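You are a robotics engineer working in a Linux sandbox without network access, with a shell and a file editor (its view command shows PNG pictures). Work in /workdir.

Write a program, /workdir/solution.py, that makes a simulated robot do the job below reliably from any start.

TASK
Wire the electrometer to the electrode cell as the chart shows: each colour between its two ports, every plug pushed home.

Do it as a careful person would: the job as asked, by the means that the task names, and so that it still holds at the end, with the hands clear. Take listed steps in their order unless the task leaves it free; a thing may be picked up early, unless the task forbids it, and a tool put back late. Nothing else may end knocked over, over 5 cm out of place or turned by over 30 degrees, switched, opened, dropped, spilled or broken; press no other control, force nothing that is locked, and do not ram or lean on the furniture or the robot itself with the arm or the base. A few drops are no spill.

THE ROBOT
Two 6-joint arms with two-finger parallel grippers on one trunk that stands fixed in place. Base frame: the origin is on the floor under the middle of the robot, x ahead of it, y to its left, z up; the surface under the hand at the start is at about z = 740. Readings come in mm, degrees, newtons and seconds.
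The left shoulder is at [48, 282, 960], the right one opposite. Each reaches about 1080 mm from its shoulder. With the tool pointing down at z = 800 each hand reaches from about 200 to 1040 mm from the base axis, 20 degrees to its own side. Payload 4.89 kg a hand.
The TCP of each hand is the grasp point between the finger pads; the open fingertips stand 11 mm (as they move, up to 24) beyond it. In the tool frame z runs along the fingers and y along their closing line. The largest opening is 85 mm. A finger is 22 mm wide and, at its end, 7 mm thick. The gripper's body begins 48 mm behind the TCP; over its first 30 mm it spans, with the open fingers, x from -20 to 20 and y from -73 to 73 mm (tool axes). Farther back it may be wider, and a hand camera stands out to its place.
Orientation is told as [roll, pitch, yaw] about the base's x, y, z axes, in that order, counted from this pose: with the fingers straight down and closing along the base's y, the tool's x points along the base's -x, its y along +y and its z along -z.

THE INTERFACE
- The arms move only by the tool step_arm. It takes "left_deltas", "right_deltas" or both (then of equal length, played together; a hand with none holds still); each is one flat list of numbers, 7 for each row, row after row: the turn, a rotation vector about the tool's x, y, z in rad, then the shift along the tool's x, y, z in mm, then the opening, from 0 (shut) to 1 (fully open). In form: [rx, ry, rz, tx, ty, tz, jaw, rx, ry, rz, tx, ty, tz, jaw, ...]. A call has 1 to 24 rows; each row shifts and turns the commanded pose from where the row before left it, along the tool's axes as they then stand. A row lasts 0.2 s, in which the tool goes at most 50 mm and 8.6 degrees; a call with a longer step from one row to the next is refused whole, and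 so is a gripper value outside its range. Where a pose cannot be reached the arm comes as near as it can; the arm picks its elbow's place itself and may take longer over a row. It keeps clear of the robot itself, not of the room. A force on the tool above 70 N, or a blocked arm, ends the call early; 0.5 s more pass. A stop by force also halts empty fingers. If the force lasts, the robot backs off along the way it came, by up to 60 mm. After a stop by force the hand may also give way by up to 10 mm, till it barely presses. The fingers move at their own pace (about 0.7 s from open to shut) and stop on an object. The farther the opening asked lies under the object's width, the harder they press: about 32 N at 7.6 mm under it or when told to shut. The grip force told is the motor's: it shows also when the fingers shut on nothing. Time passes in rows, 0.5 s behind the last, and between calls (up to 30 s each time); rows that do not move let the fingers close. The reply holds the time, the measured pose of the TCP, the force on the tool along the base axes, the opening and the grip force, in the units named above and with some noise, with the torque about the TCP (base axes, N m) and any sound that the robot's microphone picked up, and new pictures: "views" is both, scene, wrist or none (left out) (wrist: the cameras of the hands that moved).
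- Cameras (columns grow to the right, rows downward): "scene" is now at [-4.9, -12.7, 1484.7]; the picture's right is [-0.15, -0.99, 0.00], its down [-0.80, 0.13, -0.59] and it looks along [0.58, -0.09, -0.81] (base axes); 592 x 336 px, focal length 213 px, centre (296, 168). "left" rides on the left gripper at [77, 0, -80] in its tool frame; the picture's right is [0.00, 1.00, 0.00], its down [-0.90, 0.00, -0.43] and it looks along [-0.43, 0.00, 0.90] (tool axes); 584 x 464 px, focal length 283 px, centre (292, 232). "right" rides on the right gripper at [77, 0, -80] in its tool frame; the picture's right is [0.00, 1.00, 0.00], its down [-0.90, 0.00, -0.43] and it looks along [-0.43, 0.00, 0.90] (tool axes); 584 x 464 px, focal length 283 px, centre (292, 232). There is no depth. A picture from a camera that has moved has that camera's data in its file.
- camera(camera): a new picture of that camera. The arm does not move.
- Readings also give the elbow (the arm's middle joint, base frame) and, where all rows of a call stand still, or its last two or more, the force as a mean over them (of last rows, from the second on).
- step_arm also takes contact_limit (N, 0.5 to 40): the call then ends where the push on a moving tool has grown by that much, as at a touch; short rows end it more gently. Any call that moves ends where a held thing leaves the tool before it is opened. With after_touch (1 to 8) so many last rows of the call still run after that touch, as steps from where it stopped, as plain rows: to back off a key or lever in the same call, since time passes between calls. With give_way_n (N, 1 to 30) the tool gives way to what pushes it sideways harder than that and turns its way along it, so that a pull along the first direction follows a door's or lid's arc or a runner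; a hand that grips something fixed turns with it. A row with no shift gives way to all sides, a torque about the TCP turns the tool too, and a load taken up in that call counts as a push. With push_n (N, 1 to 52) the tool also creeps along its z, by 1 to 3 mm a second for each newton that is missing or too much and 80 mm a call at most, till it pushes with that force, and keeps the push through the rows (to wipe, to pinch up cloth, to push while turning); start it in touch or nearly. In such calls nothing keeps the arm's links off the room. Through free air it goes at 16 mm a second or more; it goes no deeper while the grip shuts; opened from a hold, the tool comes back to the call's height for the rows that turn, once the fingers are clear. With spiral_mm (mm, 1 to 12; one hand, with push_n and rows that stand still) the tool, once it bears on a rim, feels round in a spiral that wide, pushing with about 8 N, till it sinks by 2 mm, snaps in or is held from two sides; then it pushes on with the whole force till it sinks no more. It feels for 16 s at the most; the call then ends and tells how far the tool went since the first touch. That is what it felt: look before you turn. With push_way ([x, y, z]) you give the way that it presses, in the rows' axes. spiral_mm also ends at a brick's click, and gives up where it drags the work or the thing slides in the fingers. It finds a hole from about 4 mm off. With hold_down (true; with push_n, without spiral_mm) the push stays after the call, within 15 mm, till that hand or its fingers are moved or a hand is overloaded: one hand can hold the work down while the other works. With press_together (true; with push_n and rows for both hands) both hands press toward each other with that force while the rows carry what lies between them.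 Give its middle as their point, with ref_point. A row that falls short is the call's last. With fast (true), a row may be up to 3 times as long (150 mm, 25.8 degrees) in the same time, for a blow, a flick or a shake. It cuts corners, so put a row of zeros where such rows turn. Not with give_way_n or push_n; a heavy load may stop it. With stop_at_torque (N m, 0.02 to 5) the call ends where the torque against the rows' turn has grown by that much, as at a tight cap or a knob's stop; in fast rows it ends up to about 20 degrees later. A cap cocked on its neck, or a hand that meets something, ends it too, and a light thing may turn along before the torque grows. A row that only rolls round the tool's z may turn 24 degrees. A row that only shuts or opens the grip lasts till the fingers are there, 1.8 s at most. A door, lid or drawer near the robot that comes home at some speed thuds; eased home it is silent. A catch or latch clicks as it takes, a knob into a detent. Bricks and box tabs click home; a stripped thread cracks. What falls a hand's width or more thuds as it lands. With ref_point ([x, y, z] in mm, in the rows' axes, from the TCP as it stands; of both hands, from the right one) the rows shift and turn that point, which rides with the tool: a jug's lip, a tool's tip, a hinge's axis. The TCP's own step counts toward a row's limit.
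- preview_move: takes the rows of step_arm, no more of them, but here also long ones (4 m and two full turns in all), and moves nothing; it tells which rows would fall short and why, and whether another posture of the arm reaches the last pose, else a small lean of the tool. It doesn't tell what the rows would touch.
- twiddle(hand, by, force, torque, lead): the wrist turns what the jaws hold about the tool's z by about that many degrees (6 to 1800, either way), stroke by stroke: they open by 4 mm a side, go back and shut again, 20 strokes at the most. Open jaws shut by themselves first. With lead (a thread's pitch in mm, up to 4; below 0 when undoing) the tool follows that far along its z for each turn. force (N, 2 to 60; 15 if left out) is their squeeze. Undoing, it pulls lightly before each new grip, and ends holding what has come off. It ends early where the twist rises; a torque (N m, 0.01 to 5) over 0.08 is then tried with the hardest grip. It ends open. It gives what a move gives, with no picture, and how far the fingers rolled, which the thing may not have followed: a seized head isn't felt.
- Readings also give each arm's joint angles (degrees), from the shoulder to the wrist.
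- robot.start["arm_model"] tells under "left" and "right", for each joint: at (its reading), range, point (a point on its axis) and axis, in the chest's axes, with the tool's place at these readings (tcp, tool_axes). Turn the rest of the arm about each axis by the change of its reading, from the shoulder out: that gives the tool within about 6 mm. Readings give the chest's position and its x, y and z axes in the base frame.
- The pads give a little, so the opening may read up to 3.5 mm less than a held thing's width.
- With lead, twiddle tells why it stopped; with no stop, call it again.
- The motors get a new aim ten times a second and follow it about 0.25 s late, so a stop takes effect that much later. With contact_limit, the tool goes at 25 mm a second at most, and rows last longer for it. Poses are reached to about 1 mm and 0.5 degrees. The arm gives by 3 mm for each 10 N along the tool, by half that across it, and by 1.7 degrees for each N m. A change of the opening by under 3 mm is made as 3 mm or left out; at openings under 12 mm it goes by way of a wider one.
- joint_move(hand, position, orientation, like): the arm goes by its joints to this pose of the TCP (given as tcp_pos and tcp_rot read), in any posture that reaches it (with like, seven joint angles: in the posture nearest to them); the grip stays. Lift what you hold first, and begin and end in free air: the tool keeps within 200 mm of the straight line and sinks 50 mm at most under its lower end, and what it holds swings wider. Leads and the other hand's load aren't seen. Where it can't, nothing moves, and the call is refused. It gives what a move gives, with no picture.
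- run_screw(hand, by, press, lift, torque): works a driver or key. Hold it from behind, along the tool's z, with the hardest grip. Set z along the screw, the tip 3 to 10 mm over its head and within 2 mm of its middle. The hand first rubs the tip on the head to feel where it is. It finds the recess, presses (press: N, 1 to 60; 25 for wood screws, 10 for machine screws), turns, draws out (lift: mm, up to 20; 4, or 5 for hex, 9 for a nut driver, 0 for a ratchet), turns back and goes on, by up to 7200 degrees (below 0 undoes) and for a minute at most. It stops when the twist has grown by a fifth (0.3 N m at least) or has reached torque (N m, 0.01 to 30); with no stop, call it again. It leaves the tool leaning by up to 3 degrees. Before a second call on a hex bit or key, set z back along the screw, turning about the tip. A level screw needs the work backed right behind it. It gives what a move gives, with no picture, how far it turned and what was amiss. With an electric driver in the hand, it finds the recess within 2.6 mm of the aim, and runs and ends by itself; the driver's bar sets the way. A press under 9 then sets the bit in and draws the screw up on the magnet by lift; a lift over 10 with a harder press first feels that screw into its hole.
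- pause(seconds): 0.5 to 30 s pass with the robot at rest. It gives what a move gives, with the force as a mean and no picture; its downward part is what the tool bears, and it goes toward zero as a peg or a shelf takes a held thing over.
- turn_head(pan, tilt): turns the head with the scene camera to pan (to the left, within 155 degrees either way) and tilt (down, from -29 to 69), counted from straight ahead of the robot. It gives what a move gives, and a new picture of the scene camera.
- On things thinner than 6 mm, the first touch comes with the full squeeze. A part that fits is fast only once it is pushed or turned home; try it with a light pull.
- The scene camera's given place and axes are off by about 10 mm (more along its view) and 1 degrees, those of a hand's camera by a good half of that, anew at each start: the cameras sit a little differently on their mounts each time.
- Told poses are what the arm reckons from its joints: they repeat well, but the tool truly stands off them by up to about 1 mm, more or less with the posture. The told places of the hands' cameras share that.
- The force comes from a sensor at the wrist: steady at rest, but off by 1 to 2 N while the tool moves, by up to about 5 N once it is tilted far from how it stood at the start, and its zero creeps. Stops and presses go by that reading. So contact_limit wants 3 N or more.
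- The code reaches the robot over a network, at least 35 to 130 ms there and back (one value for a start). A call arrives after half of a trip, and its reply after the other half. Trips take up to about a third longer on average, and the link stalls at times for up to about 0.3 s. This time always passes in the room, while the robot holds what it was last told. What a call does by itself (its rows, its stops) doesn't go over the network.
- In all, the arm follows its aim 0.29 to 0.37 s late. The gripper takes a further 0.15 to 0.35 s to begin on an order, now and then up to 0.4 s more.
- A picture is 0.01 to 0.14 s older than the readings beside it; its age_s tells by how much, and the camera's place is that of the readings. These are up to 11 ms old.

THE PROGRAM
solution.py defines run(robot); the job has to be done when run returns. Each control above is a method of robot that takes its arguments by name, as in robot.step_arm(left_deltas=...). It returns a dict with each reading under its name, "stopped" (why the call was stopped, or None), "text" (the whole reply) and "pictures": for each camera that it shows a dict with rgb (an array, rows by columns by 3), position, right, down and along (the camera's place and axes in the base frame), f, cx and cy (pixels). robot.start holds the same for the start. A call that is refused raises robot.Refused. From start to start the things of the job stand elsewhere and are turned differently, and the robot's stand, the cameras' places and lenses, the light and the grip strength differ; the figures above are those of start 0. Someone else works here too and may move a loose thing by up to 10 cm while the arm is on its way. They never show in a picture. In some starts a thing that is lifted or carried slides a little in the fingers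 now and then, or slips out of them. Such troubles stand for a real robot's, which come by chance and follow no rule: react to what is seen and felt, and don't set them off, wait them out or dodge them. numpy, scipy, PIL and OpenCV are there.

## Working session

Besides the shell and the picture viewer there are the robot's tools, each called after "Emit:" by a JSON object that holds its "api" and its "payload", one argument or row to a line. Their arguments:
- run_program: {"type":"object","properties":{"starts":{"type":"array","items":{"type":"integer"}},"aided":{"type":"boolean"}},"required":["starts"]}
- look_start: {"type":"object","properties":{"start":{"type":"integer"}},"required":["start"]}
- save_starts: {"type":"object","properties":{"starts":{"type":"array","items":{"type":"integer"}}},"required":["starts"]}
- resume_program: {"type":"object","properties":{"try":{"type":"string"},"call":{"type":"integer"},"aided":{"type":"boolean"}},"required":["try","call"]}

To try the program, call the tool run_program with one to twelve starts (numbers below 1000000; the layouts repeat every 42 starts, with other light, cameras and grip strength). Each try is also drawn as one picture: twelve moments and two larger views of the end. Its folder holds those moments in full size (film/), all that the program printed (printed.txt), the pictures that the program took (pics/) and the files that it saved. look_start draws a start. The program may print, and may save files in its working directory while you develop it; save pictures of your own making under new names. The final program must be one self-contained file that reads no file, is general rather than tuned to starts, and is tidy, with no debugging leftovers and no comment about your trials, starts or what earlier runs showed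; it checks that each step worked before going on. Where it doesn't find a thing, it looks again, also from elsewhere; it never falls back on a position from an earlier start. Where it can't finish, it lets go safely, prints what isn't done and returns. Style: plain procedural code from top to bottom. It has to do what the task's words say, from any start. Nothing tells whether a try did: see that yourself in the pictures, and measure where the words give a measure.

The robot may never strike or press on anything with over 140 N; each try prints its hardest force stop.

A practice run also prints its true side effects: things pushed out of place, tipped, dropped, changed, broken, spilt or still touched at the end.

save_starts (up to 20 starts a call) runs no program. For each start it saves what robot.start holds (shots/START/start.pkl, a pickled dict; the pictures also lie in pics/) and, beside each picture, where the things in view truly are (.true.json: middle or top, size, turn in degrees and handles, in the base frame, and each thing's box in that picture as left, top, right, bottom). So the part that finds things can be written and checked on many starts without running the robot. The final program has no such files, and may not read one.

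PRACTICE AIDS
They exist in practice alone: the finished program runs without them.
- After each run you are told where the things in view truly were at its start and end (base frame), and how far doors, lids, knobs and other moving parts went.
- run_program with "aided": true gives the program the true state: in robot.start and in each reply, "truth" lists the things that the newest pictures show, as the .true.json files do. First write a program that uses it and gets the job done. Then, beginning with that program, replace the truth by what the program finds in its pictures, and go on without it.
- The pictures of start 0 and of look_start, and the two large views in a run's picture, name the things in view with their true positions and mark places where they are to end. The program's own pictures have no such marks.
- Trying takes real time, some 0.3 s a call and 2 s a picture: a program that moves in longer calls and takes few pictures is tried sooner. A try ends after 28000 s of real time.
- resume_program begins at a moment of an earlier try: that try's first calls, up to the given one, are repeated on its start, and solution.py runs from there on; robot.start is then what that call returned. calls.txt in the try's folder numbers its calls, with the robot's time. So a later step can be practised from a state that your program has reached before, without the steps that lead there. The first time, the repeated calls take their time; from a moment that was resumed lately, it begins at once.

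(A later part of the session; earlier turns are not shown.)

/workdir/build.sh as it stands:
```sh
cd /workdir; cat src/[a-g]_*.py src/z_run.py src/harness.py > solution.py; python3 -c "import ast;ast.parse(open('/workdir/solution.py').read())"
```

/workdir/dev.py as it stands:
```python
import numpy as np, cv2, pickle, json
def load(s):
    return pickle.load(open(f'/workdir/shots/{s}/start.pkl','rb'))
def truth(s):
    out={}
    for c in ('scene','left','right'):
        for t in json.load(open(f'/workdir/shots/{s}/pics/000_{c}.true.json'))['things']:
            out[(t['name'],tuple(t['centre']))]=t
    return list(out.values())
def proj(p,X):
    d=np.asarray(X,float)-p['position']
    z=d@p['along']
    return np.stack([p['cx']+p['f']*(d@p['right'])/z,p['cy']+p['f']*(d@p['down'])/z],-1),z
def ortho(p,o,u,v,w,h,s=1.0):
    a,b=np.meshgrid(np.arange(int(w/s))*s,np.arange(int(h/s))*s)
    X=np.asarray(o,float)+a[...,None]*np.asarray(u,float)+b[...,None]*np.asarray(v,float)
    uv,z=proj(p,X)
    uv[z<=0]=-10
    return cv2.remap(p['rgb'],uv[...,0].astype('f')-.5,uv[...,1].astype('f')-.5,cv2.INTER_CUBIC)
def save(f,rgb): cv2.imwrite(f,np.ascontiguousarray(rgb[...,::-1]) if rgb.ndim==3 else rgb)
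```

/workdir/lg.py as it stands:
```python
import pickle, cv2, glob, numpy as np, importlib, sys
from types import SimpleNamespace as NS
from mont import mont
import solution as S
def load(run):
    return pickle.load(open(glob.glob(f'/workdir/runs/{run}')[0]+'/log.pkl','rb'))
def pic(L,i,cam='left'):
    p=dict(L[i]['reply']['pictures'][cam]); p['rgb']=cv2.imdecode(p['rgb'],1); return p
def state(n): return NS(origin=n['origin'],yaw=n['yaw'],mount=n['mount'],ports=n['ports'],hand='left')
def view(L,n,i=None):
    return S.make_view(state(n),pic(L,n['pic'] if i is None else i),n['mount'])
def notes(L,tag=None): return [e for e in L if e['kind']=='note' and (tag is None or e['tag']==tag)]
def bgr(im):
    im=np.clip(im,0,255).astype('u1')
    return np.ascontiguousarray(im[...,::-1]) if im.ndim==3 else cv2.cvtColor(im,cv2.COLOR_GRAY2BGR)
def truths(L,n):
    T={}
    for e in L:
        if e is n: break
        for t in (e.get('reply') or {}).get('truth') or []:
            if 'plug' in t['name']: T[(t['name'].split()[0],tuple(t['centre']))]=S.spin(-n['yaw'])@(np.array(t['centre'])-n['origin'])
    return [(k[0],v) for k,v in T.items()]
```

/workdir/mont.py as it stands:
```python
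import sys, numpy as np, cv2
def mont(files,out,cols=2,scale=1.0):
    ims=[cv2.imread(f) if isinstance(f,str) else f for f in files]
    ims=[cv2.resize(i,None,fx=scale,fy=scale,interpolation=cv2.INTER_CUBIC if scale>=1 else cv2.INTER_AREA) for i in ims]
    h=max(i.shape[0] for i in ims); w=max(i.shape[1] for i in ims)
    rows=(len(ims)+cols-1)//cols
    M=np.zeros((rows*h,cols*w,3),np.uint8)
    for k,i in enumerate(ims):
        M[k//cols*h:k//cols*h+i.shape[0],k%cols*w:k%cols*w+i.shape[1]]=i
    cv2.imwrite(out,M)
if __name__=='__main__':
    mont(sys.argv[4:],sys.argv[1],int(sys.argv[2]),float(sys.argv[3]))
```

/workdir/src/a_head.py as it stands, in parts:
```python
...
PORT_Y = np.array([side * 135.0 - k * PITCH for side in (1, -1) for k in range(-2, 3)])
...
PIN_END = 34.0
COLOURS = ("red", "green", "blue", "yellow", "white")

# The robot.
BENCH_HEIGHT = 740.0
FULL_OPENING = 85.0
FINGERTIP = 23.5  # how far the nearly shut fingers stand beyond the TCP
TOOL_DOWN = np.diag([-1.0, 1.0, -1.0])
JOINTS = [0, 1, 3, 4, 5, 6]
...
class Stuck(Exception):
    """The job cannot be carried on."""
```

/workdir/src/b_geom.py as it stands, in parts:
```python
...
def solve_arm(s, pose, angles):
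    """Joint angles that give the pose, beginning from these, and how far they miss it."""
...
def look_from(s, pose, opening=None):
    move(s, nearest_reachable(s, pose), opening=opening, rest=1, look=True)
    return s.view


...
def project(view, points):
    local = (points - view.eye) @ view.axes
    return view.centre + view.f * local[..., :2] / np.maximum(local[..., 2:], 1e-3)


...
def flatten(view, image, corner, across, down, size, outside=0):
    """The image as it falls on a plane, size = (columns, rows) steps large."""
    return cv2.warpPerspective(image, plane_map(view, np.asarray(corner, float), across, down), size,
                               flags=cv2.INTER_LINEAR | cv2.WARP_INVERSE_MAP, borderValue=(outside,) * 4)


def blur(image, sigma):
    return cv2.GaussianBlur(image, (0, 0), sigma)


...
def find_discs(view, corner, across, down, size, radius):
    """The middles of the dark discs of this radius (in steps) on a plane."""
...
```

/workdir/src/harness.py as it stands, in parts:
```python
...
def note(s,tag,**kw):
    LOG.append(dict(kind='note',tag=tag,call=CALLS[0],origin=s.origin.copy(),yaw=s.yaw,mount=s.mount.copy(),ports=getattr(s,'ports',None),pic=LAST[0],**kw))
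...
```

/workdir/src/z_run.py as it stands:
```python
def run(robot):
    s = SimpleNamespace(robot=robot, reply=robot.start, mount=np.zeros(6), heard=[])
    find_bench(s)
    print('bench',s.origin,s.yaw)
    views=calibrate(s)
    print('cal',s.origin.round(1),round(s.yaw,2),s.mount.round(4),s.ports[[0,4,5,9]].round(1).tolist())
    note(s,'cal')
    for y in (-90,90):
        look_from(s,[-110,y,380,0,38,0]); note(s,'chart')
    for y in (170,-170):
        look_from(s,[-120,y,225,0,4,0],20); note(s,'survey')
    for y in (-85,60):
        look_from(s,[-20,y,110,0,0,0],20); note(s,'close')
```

```bash
cd /workdir && cat > t9.py <<'E'
from lg import *
ims=[]
up=np.array([np.sin(np.radians(11.3)),0,np.cos(np.radians(11.3))])
for r in ['008_start27','008_start8','009_start14','009_start25']:
    L=load(r)
    for n in notes(L,'chart'):
        v=view(L,n)
        c=np.array([190,0,147.])+270*up+240*S.Y
        ims.append(bgr(S.flatten(v,v.rgb,c,-1*S.Y,-1*up,(480,330))))
    n=notes(L,'cal')[0]
    o=[]
    for i,e in enumerate(L):
        if e['kind']=='call' and 2<=e['call']<=9 and e['reply'].get('pictures'):
            v=view(L,n,i); o.append(bgr(S.flatten(v,v.rgb,[0,260,80],-1*S.Y,-1*S.Z,(520,41))))
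    ims.append(np.vstack(o))
mont(ims,'v/a.png',3,1)
E
python3 t9.py
```

```text
(no output)
```

View /workdir/v/a.png

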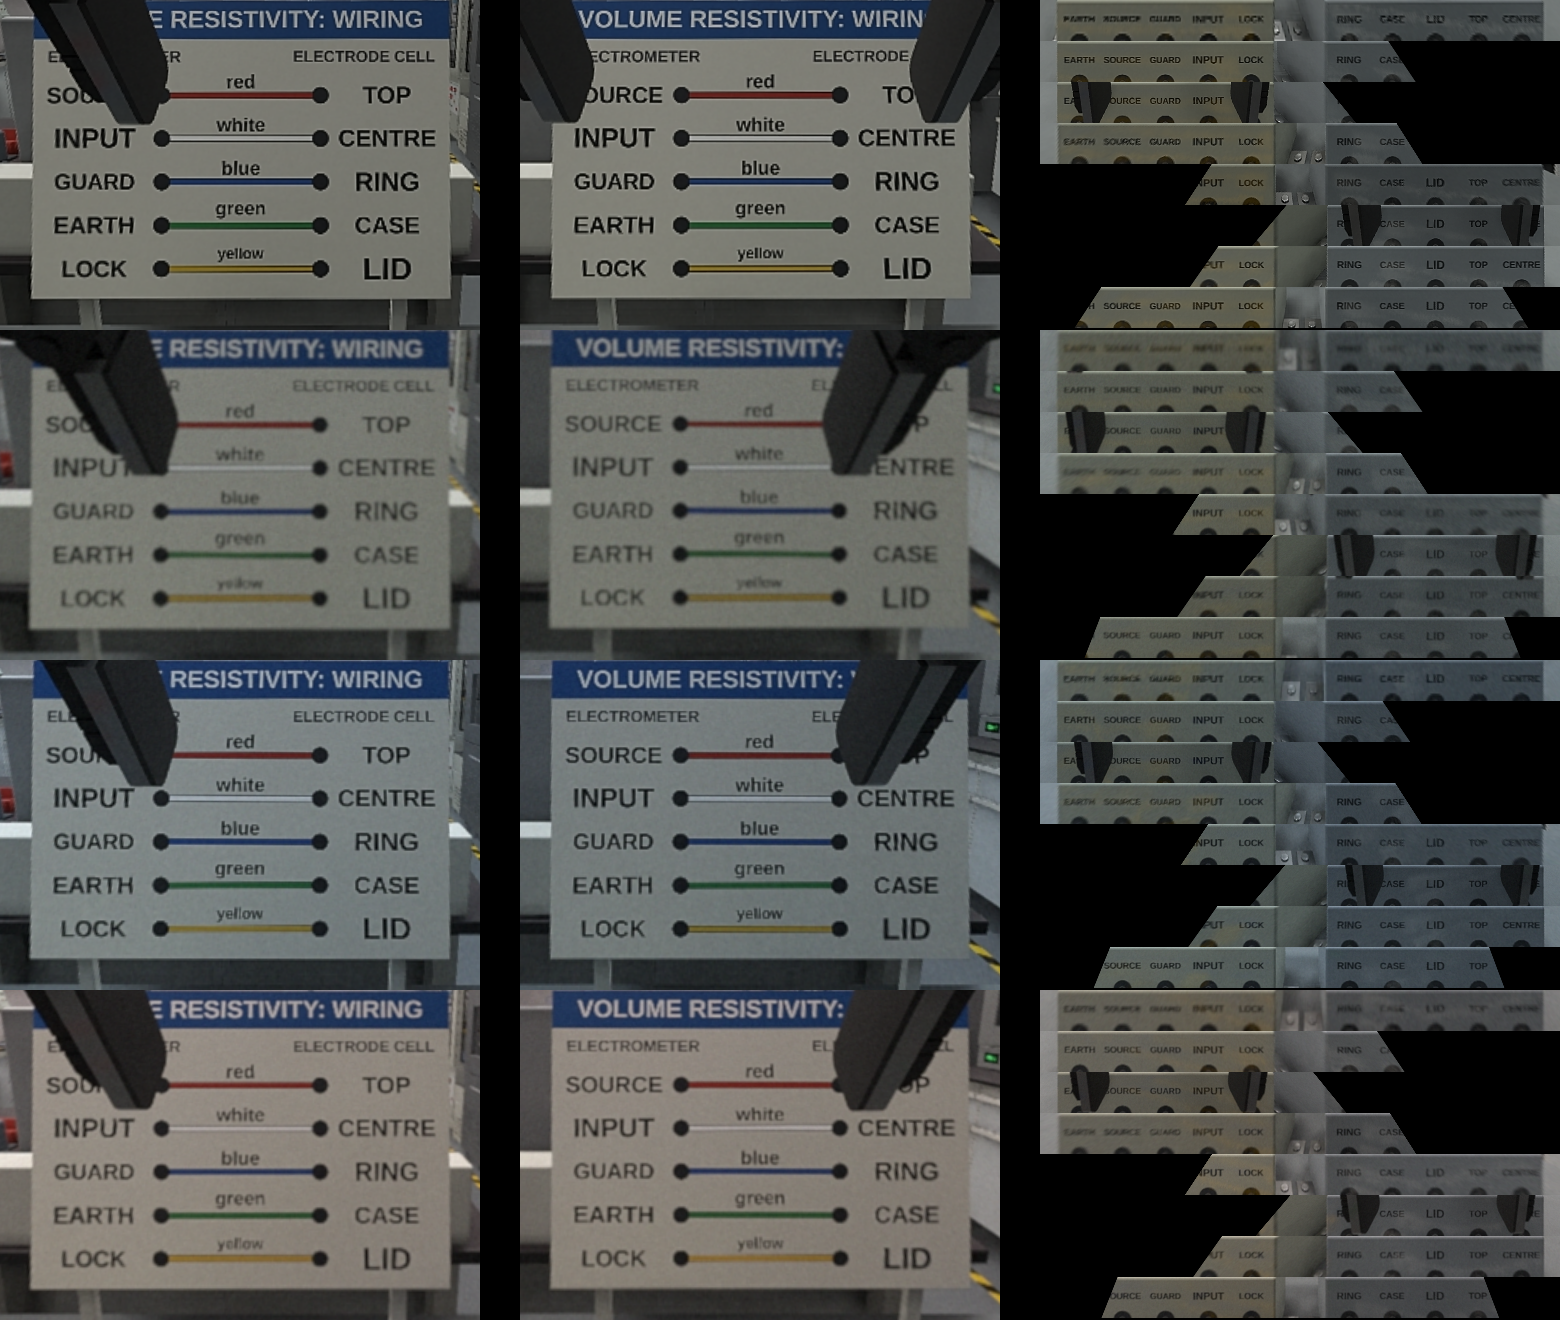

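```bash
cd /workdir && cat > t10.py <<'E'
from lg import *
import dev
def st(r):
    L=load(r); n=notes(L)[0]; s=state(n); s.robot=NS(start=L[0]['reply']); return s
SS={r[4:]:st(r) for r in [x[5:] for x in sorted(glob.glob('runs/00[89]_*'))]}
if __name__=='__main__':
  for k,s in SS.items(): print(k,s.origin.round(),round(s.yaw))
  for pose in ([-60,-60,380,0,48,0],[-40,-60,360,0,50,0],[-20,-60,340,0,55,0],[-20,-40,360,0,50,0],[0,-40,350,0,54,0],[-40,-100,380,0,48,0],[-15,135,110,0,24,0],[-15,-135,125,0,24,0],[-120,170,225,0,4,0],[-100,170,200,0,0,0],[-150,0,260,0,18,0],[-130,-40,240,0,16,0]):
    o=[]
    for k in ('start27','start7','start8','start3','start25'):
        s=SS[k]; m=s.robot.start['arm_model']['left']
        a,_=S.solve_arm(s,[*pose[:3],0,0,0],m['at']); a,miss=S.solve_arm(s,pose,a)
        o.append('%s %.0f'%(a[[0,1,3]].round(),miss))
    print(pose,*o,sep=' | ')
E
python3 t10.py; python3 - <<'E'
import sys; sys.path.insert(0,'/workdir')
from dev import *
T=truth(3); print([t['name'] for t in T])
for s in range(30):
    T=truth(s); print(s,[(t['name'][:12],np.round(t.get('centre',t.get('top'))).astype(int).tolist()) for t in T if 'plug' not in t['name']][:3])
E
```

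```text
start27 [489. 371. 739.] 0
start7 [590. 470. 740.] 0
start8 [714. -47. 741.] -45
start13 [750. -13. 739.] -45
start14 [589. 472. 740.] 0
start20 [680. -84. 740.] -45
start23 [786.  22. 740.] -45
start25 [751. -13. 740.] -45
start3 [591. 422. 740.] 0
start9 [645. -47. 739.] -45
[-60, -60, 380, 0, 48, 0] | [ -8. -41. 142.] 0 | [-26. -25. 135.] 0 | [24. 16. 98.] 0 | [-16. -23. 135.] 0 | [19. 17. 97.] 0
[-40, -60, 360, 0, 50, 0] | [ -7. -35. 145.] 0 | [-24. -20. 137.] 0 | [24. 19. 98.] 0 | [-15. -18. 136.] 0 | [20. 20. 96.] 0
[-20, -60, 340, 0, 55, 0] | [ -7. -28. 149.] 0 | [-24. -13. 140.] 0 | [24. 24. 98.] 0 | [-14. -11. 139.] 0 | [20. 25. 97.] 0
[-20, -40, 360, 0, 50, 0] | [-12. -33. 144.] 0 | [-26. -16. 134.] 0 | [23. 22. 94.] 0 | [-17. -15. 134.] 0 | [19. 23. 92.] 0
[0, -40, 350, 0, 54, 0] | [-12. -27. 146.] 0 | [-26. -11. 135.] 0 | [23. 26. 93.] 0 | [-17. -10. 135.] 0 | [19. 27. 91.] 0
[-40, -100, 380, 0, 48, 0] | [  4. -31. 139.] 0 | [-16. -20. 133.] 0 | [28. 18. 96.] 0 | [ -7. -18. 131.] 0 | [24. 18. 95.] 0
[-15, 135, 110, 0, 24, 0] | [-39.   3. 149.] 0 | [-41.  17. 129.] 0 | [13. 45. 79.] 0 | [-36.  16. 132.] 0 | [10. 48. 75.] 0
[-15, -135, 125, 0, 24, 0] | [  9.   7. 143.] 0 | [ -7.  13. 134.] 0 | [34. 39. 89.] 0 | [ -0.  15. 131.] 0 | [30. 39. 89.] 0
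[-120, 170, 225, 0, 4, 0] | [-48. -25. 136.] 0 | [-47.  -2. 120.] 0 | [10. 34. 73.] 0 | [-42.  -5. 123.] 0 | [ 6. 37. 68.] 0
[-100, 170, 200, 0, 0, 0] | [-43. -16. 135.] 0 | [-43.   4. 117.] 0 | [11. 39. 67.] 0 | [-39.   1. 120.] 0 | [ 8. 42. 61.] 0
[-150, 0, 260, 0, 18, 0] | [-26. -50. 145.] 0 | [-35. -26. 136.] 0 | [19. 16. 99.] 0 | [-26. -26. 137.] 0 | [14. 18. 97.] 0
[-130, -40, 240, 0, 16, 0] | [-12. -38. 144.] 0 | [-26. -20. 136.] 0 | [23. 19. 97.] 0 | [-17. -19. 136.] 0 | [19. 21. 95.] 0
['red test lead', 'red plug', 'red plug', 'white test lead', 'white plug', 'white plug', 'blue test lead', 'blue plug', 'blue plug', 'green test lead', 'green plug', 'green plug', 'yellow test lead', 'yellow plug', 'yellow plug', 'air filter']
0 [('red test lea', [680, 165, 744]), ('white test l', [450, -215, 743]), ('blue test le', [692, 164, 744])]
1 [('red test lea', [657, 202, 743]), ('white test l', [354, -153, 743]), ('blue test le', [684, 79, 743])]
2 [('red test lea', [432, 706, 743]), ('white test l', [560, 242, 743]), ('blue test le', [476, 638, 743])]
3 [('red test lea', [384, 683, 743]), ('white test l', [466, 191, 743]), ('blue test le', [465, 604, 743])]
4 [('red test lea', [415, 681, 743]), ('white test l', [497, 280, 743]), ('blue test le', [477, 646, 743])]
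5 [('red test lea', [762, 402, 743]), ('white test l', [474, 4, 743]), ('blue test le', [748, 295, 743])]
6 [('red test lea', [638, 254, 742]), ('white test l', [375, -101, 744]), ('blue test le', [706, 165, 744])]
7 [('red test lea', [416, 759, 743]), ('white test l', [507, 255, 743]), ('blue test le', [475, 638, 743])]
8 [('red test lea', [771, 219, 743]), ('white test l', [491, -190, 743]), ('blue test le', [751, 147, 743])]
9 [('red test lea', [743, 294, 743]), ('white test l', [451, -196, 743]), ('blue test le', [610, 88, 743])]
10 [('red test lea', [826, 320, 743]), ('white test l', [563, -77, 743]), ('blue test le', [788, 186, 743])]
11 [('red test lea', [633, 242, 743]), ('white test l', [445, -143, 744]), ('blue test le', [641, 159, 743])]
12 [('red test lea', [414, 680, 743]), ('white test l', [547, 241, 743]), ('blue test le', [429, 596, 743])]
13 [('red test lea', [822, 336, 743]), ('white test l', [504, -127, 744]), ('blue test le', [799, 212, 743])]
14 [('red test lea', [379, 779, 743]), ('white test l', [449, 220, 744]), ('blue test le', [479, 638, 743])]
15 [('red test lea', [410, 741, 743]), ('white test l', [437, 201, 744]), ('blue test le', [465, 608, 743])]
16 [('red test lea', [748, 247, 743]), ('white test l', [417, -167, 743]), ('blue test le', [715, 107, 743])]
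17 [('red test lea', [748, 371, 743]), ('white test l', [464, -63, 743]), ('blue test le', [698, 251, 743])]
18 [('red test lea', [393, 791, 743]), ('white test l', [535, 208, 743]), ('blue test le', [476, 639, 743])]
19 [('red test lea', [774, 291, 743]), ('white test l', [494, -127, 743]), ('blue test le', [794, 188, 743])]
20 [('red test lea', [670, 229, 739]), ('white test l', [445, -189, 743]), ('blue test le', [710, 115, 744])]
21 [('red test lea', [708, 345, 743]), ('white test l', [392, 77, 740]), ('blue test le', [716, 257, 743])]
22 [('red test lea', [406, 710, 743]), ('white test l', [524, 304, 744]), ('blue test le', [472, 683, 743])]
23 [('red test lea', [845, 251, 745]), ('white test l', [572, -22, 743]), ('blue test le', [817, 253, 744])]
24 [('red test lea', [414, 683, 743]), ('white test l', [470, 199, 744]), ('blue test le', [475, 588, 743])]
25 [('red test lea', [762, 274, 743]), ('white test l', [546, -150, 743]), ('blue test le', [787, 173, 744])]
26 [('red test lea', [756, 240, 743]), ('white test l', [395, -167, 745]), ('blue test le', [718, 127, 743])]
27 [('red test lea', [279, 683, 743]), ('white test l', [457, 143, 743]), ('blue test le', [357, 558, 743])]
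28 [('red test lea', [489, 587, 743]), ('white test l', [572, 108, 743]), ('blue test le', [564, 580, 745])]
29 [('red test lea', [782, 234, 743]), ('white test l', [544, -154, 743]), ('blue test le', [752, 151, 743])]
```

```bash
cd /workdir && cat > t11.py <<'E'
from lg import *
for r in sorted(glob.glob('runs/00[89]_*')):
    L=load(r[5:]); out={}
    for n in notes(L,'survey'):
        v=view(L,n); T=truths(L,notes(L)[-1])
        tab=np.median(v.rgb[20:230:4,100:480:4].reshape(-1,3),0)
        for c,p in T:
            uv=S.project(v,p)
            if not(20<uv[0]<564 and 10<uv[1]<262): continue
            u,w=uv.round().astype(int)
            col=v.rgb[w-2:w+3,u-2:u+3].reshape(-1,3).mean(0)/tab
            bg=np.median(v.rgb[max(w-25,0):w+26,max(u-25,0):u+26].reshape(-1,3),0)/tab
            a,b=(2*col[0]-col[1]-col[2])/2,(col[1]-col[2])*.866
            out[c]='h%4.0f s%.2f c%.2f v%.2f'%(np.degrees(np.arctan2(b,a)),np.hypot(a,b)/col.mean(),np.hypot(a,b)/bg.mean(),col.mean()/bg.mean())
    print(r[14:].ljust(2),tab.astype(int),*[c[0]+':'+out.get(c,'-') for c in S.COLOURS])
E
python3 t11.py
```

```text
27 [108 114 111] r:- g:h 132 s0.60 c0.54 v0.90 b:- y:h  45 s0.90 c1.16 v1.29 w:h   9 s0.06 c0.12 v2.09
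7  [153 157 156] r:h   3 s0.99 c0.92 v0.92 g:h 132 s0.59 c0.47 v0.79 b:h-140 s0.84 c0.69 v0.83 y:h  52 s0.67 c0.78 v1.16 w:h  14 s0.03 c0.04 v1.56
8  [106 114 112] r:h   2 s1.03 c1.02 v0.99 g:h 132 s0.60 c0.51 v0.84 b:h-138 s0.78 c0.69 v0.88 y:h  44 s1.00 c1.16 v1.16 w:h  11 s0.06 c0.10 v1.59
13 [134 136 132] r:h   2 s1.07 c1.03 v0.96 g:h 131 s0.57 c0.49 v0.85 b:h-139 s0.90 c0.74 v0.82 y:h  46 s0.96 c1.09 v1.14 w:h  19 s0.04 c0.08 v1.78
14 [102 115 121] r:h   2 s1.05 c1.04 v0.99 g:h 132 s0.59 c0.51 v0.86 b:h-138 s0.77 c0.74 v0.96 y:h  43 s1.02 c1.77 v1.73 w:h  19 s0.08 c0.16 v1.93
20 [152 153 144] r:h   2 s0.99 c0.91 v0.92 g:h 131 s0.54 c0.47 v0.87 b:h-138 s0.81 c0.70 v0.86 y:h  46 s0.89 c0.99 v1.11 w:h -59 s0.03 c0.04 v1.51
23 [158 157 151] r:h   2 s0.91 c0.95 v1.04 g:h 132 s0.58 c0.50 v0.86 b:h-138 s0.81 c0.70 v0.86 y:h  48 s0.92 c0.96 v1.04 w:h  20 s0.03 c0.05 v1.84
25 [125 124 122] r:h   2 s1.07 c0.99 v0.93 g:h 131 s0.61 c0.52 v0.85 b:h-138 s0.91 c0.82 v0.91 y:h  45 s0.99 c1.06 v1.07 w:h  27 s0.05 c0.08 v1.64
3  [109 108 103] r:h   2 s1.22 c1.09 v0.89 g:h 132 s0.67 c0.53 v0.79 b:h-138 s0.92 c0.74 v0.81 y:h  45 s1.05 c1.19 v1.14 w:h  20 s0.05 c0.10 v1.89
9  [177 179 170] r:h   2 s0.93 c0.89 v0.96 g:h 131 s0.57 c0.49 v0.85 b:h-138 s0.74 c0.70 v0.95 y:h  56 s0.68 c0.72 v1.07 w:h-104 s0.04 c0.06 v1.53
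```

```bash
cd /workdir && cat > src/d_chart.py <<'E'
# ---------------------------------------------------------------- reading the chart

def chroma(rgb):
    """Hue and strength of white-balanced colours, as complex numbers."""
    red, green, blue = np.moveaxis(rgb, -1, 0)
    return (red - (green + blue) / 2) + 0.866j * (green - blue)


def lettering(view, middle, down, step, size):
    """The dark print round a point of an upright face, with the strokes of the letters brought out."""
    corner = middle + step * (size[0] / 2 * Y - size[1] / 2 * down)
    grey = flatten(view, view.rgb.mean(axis=2), corner, -step * Y, step * down, size)
    ink = 1 - blur(grey, 1.0) / (blur(cv2.morphologyEx(grey, cv2.MORPH_CLOSE, np.ones((21, 21))), 3) + 1)
    return ink - 0.6 * cv2.GaussianBlur(ink, (0, 0), 6, sigmaY=0.1)


def likeness(label_view, port, chart_view, middle):
    """How much the label over a port looks like the word on the chart."""
    label = lettering(label_view, port + LABEL_RISE * Z, -Z, 0.3, (136, 40))
    return max(cv2.matchTemplate(lettering(chart_view, middle, CHART_DOWN, step, (160, 56)), label, cv2.TM_CCOEFF_NORMED).max()
               for step in np.arange(0.66, 1.05, 0.03))


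def chart_lines(view):
    """The two end dots of each of the five lines on the chart, or None."""
    corner = CHART_PLACE + 240 * Y - 200 * CHART_DOWN
    dots = find_discs(view, corner, -0.7 * Y, 0.7 * CHART_DOWN, (685, 570), 12.0)
    pairs = [(a, b) for a, b in permutations(dots, 2) if 130 < a[1] - b[1] < 190 and abs(a[2] - b[2]) < 10]
    for a, b in pairs:
        lines = [(c, d) for c, d in pairs if abs(c[1] - a[1]) < 8 and abs(d[1] - b[1]) < 8]
        if len(lines) == len(COLOURS):
            return np.array(lines)
    return None


def clear_match(scores, margin):
    """The column that goes with each row, or None if another matching is nearly as good."""
    rows = range(len(scores))
    ranking = sorted(permutations(rows), key=lambda columns: -scores[rows, columns].sum())
    return ranking[0] if scores[rows, ranking[0]].sum() - scores[rows, ranking[1]].sum() > margin else None


def line_colours(view, lines):
    """How well each line of the chart shows each colour."""
    scores = []
    for left, right in lines:
        strip = flatten(view, view.rgb, 0.8 * left + 0.2 * right - 10 * CHART_DOWN, (right - left) / 100, CHART_DOWN, (60, 21))
        strip = np.median(strip, axis=1)
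        shade = chroma(strip[9:12].mean(axis=0) / strip[[0, 1, -2, -1]].max(axis=0))
        scores.append([(shade * np.exp(-1j * np.radians(HUES[colour][0]))).real if colour in HUES else 0.15 - abs(shade)
                       for colour in COLOURS])
    return np.array(scores)


def read_chart(s):
    """Set s.wiring, the colour that belongs into each port, by matching the chart's words to the ports' labels."""
    for shift, rise in ((0, 0), (25, 20), (-30, -10), (50, 10)):
        labels = [look_from(s, [-15, y + shift / 2, 122 + abs(rise), 0, 24, 0], FULL_OPENING) for y in PORT_Y[[7, 2]]][::-1]
        view = look_from(s, [-20, -60 + shift, 365 + rise, 0, 55, 0])
        note(s, "chart", labels=labels and None)
        lines = chart_lines(view)
        if lines is None:
            continue
        colours, ports = clear_match(line_colours(view, lines), 0.08), []
        for side, outward in enumerate((1, -1)):
            words = lines[:, side] + outward * WORD_OFFSET * Y
            scores = [[likeness(labels[side], port, view, word) for port in s.ports[5 * side:5 * side + 5]] for word in words]
            ports.append(clear_match(np.array(scores), 0.1))
        if colours and all(ports):
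            s.wiring = {5 * side + port: COLOURS[colour] for side in (0, 1) for port, colour in zip(ports[side], colours)}
            return
    raise Stuck("the chart could not be read")


E
python3 - <<'E'
import re
p='/workdir/src/a_head.py'; t=open(p).read()
t=t.replace('''COLOURS = ("red", "green", "blue", "yellow", "white")
''','''COLOURS = ("red", "green", "blue", "yellow", "white")
HUES = {"red": (2, 0.9), "green": (132, 0.46), "blue": (-138, 0.66), "yellow": (48, 0.8)}  # hue and strength
LABEL_RISE = 22.0
CHART_PLACE = np.array([207.0, 0.0, 232.0])  # where to look for the chart, which stands behind the boxes
CHART_DOWN = np.array([-0.196, 0.0, -0.981])
WORD_OFFSET = 67.0  # from the end of a line on the chart to the middle of its word
''')
open(p,'w').write(t)
E
sh build.sh; cat > t12.py <<'E'
from lg import *
import time
np.set_printoptions(precision=2,suppress=True,linewidth=150)
def marg(sc):
    r=range(5); k=sorted(S.permutations(r),key=lambda c:-sc[r,c].sum()); return k[0],round(sc[r,k[0]].sum()-sc[r,k[1]].sum(),2),sc[r,k[0]]
for r in sorted(glob.glob('runs/00[89]_*')):
    L=load(r[5:]); n=notes(L,'cal')[0]
    idx={e['call']:i for i,e in enumerate(L) if e['kind']=='call'}
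    c=n['call']
    labs=[view(L,n,idx[c-6]),view(L,n,idx[c-1])]
    vs=[view(L,m) for m in notes(L,'chart')]
    t=time.time()
    print(r,[len(S.find_discs(v,S.CHART_PLACE + 240 * S.Y - 200 * S.CHART_DOWN, -0.7 * S.Y, 0.7 * S.CHART_DOWN, (685, 570), 12.0)) for v in vs],[S.chart_lines(v) is not None for v in vs])
    lines=np.array([[S.CHART_PLACE+k*43.3*S.CHART_DOWN+y*S.Y for y in (80,-80)] for k in range(-2,3)])
    print('  col',marg(S.line_colours(vs[0],lines)))
    for side,o in enumerate((1,-1)):
        sc=np.array([[S.likeness(labs[side],p,vs[1-side],w) for p in n['ports'][5*side:5*side+5]] for w in lines[:,side]+o*67*S.Y])
        print('  ',side,marg(sc))
print(time.time()-t)
E
python3 t12.py
```

```text
runs/008_start27 [19, 19] [False, True]
  col ((0, 4, 2, 1, 3), np.float64(0.24), array([0.35, 0.12, 0.32, 0.23, 0.47]))
   0 ((1, 3, 2, 0, 4), np.float32(0.56), array([0.75, 0.96, 0.95, 0.91, 0.95], dtype=float32))
   1 ((3, 4, 0, 1, 2), np.float32(0.96), array([0.94, 0.92, 0.94, 0.92, 0.96], dtype=float32))
runs/008_start7 [15, 17] [False, True]
  col ((0, 4, 2, 1, 3), np.float64(0.23), array([0.38, 0.09, 0.26, 0.18, 0.4 ]))
   0 ((1, 3, 2, 0, 4), np.float32(0.69), array([0.88, 0.93, 0.91, 0.93, 0.92], dtype=float32))
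   1 ((3, 4, 0, 1, 2), np.float32(0.87), array([0.92, 0.91, 0.91, 0.91, 0.94], dtype=float32))
runs/008_start8 [7, 11] [False, False]
  col ((0, 4, 2, 1, 3), np.float64(0.16), array([0.27, 0.11, 0.23, 0.12, 0.3 ]))
   0 ((1, 3, 2, 0, 4), np.float32(0.69), array([0.8 , 0.9 , 0.85, 0.87, 0.88], dtype=float32))
   1 ((3, 4, 0, 1, 2), np.float32(0.7), array([0.83, 0.86, 0.86, 0.85, 0.91], dtype=float32))
runs/009_start13 [17, 16] [False, False]
  col ((0, 4, 2, 1, 3), np.float64(0.23), array([0.33, 0.13, 0.28, 0.19, 0.44]))
   0 ((1, 3, 2, 0, 4), np.float32(0.74), array([0.88, 0.93, 0.93, 0.91, 0.92], dtype=float32))
   1 ((3, 4, 0, 1, 2), np.float32(0.92), array([0.91, 0.91, 0.91, 0.92, 0.96], dtype=float32))
runs/009_start14 [18, 18] [False, False]
  col ((0, 4, 2, 1, 3), np.float64(0.21), array([0.34, 0.11, 0.28, 0.18, 0.39]))
   0 ((1, 3, 2, 0, 4), np.float32(0.69), array([0.89, 0.94, 0.91, 0.91, 0.93], dtype=float32))
   1 ((3, 4, 0, 1, 2), np.float32(0.9), array([0.94, 0.92, 0.92, 0.91, 0.95], dtype=float32))
runs/009_start20 [15, 15] [False, False]
  col ((0, 4, 2, 1, 3), np.float64(0.17), array([0.24, 0.13, 0.19, 0.14, 0.34]))
   0 ((1, 3, 2, 0, 4), np.float32(0.7), array([0.87, 0.94, 0.91, 0.92, 0.92], dtype=float32))
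   1 ((3, 4, 0, 1, 2), np.float32(0.9), array([0.92, 0.92, 0.92, 0.91, 0.96], dtype=float32))
runs/009_start23 [16, 17] [False, False]
  col ((0, 4, 2, 1, 3), np.float64(0.2), array([0.28, 0.13, 0.17, 0.16, 0.39]))
   0 ((1, 3, 2, 0, 4), np.float32(0.7), array([0.86, 0.92, 0.92, 0.93, 0.92], dtype=float32))
   1 ((3, 4, 0, 1, 2), np.float32(0.86), array([0.91, 0.92, 0.9 , 0.9 , 0.94], dtype=float32))
runs/009_start25 [18, 17] [False, False]
  col ((0, 4, 2, 1, 3), np.float64(0.18), array([0.31, 0.11, 0.23, 0.17, 0.36]))
   0 ((1, 3, 2, 0, 4), np.float32(0.71), array([0.84, 0.92, 0.91, 0.92, 0.94], dtype=float32))
   1 ((3, 4, 0, 1, 2), np.float32(0.83), array([0.9 , 0.89, 0.9 , 0.86, 0.94], dtype=float32))
runs/009_start3 [16, 17] [False, False]
  col ((0, 4, 2, 1, 3), np.float64(0.23), array([0.34, 0.12, 0.27, 0.2 , 0.47]))
   0 ((1, 3, 2, 0, 4), np.float32(0.7), array([0.92, 0.95, 0.94, 0.93, 0.93], dtype=float32))
   1 ((3, 4, 0, 1, 2), np.float32(0.96), array([0.93, 0.92, 0.95, 0.91, 0.95], dtype=float32))
runs/009_start9 [18, 17] [False, False]
  col ((0, 4, 2, 1, 3), np.float64(0.19), array([0.31, 0.13, 0.24, 0.17, 0.36]))
   0 ((1, 3, 2, 0, 4), np.float32(0.72), array([0.91, 0.95, 0.92, 0.92, 0.94], dtype=float32))
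   1 ((3, 4, 0, 1, 2), np.float32(0.91), array([0.93, 0.91, 0.93, 0.92, 0.95], dtype=float32))
6.047225475311279
```

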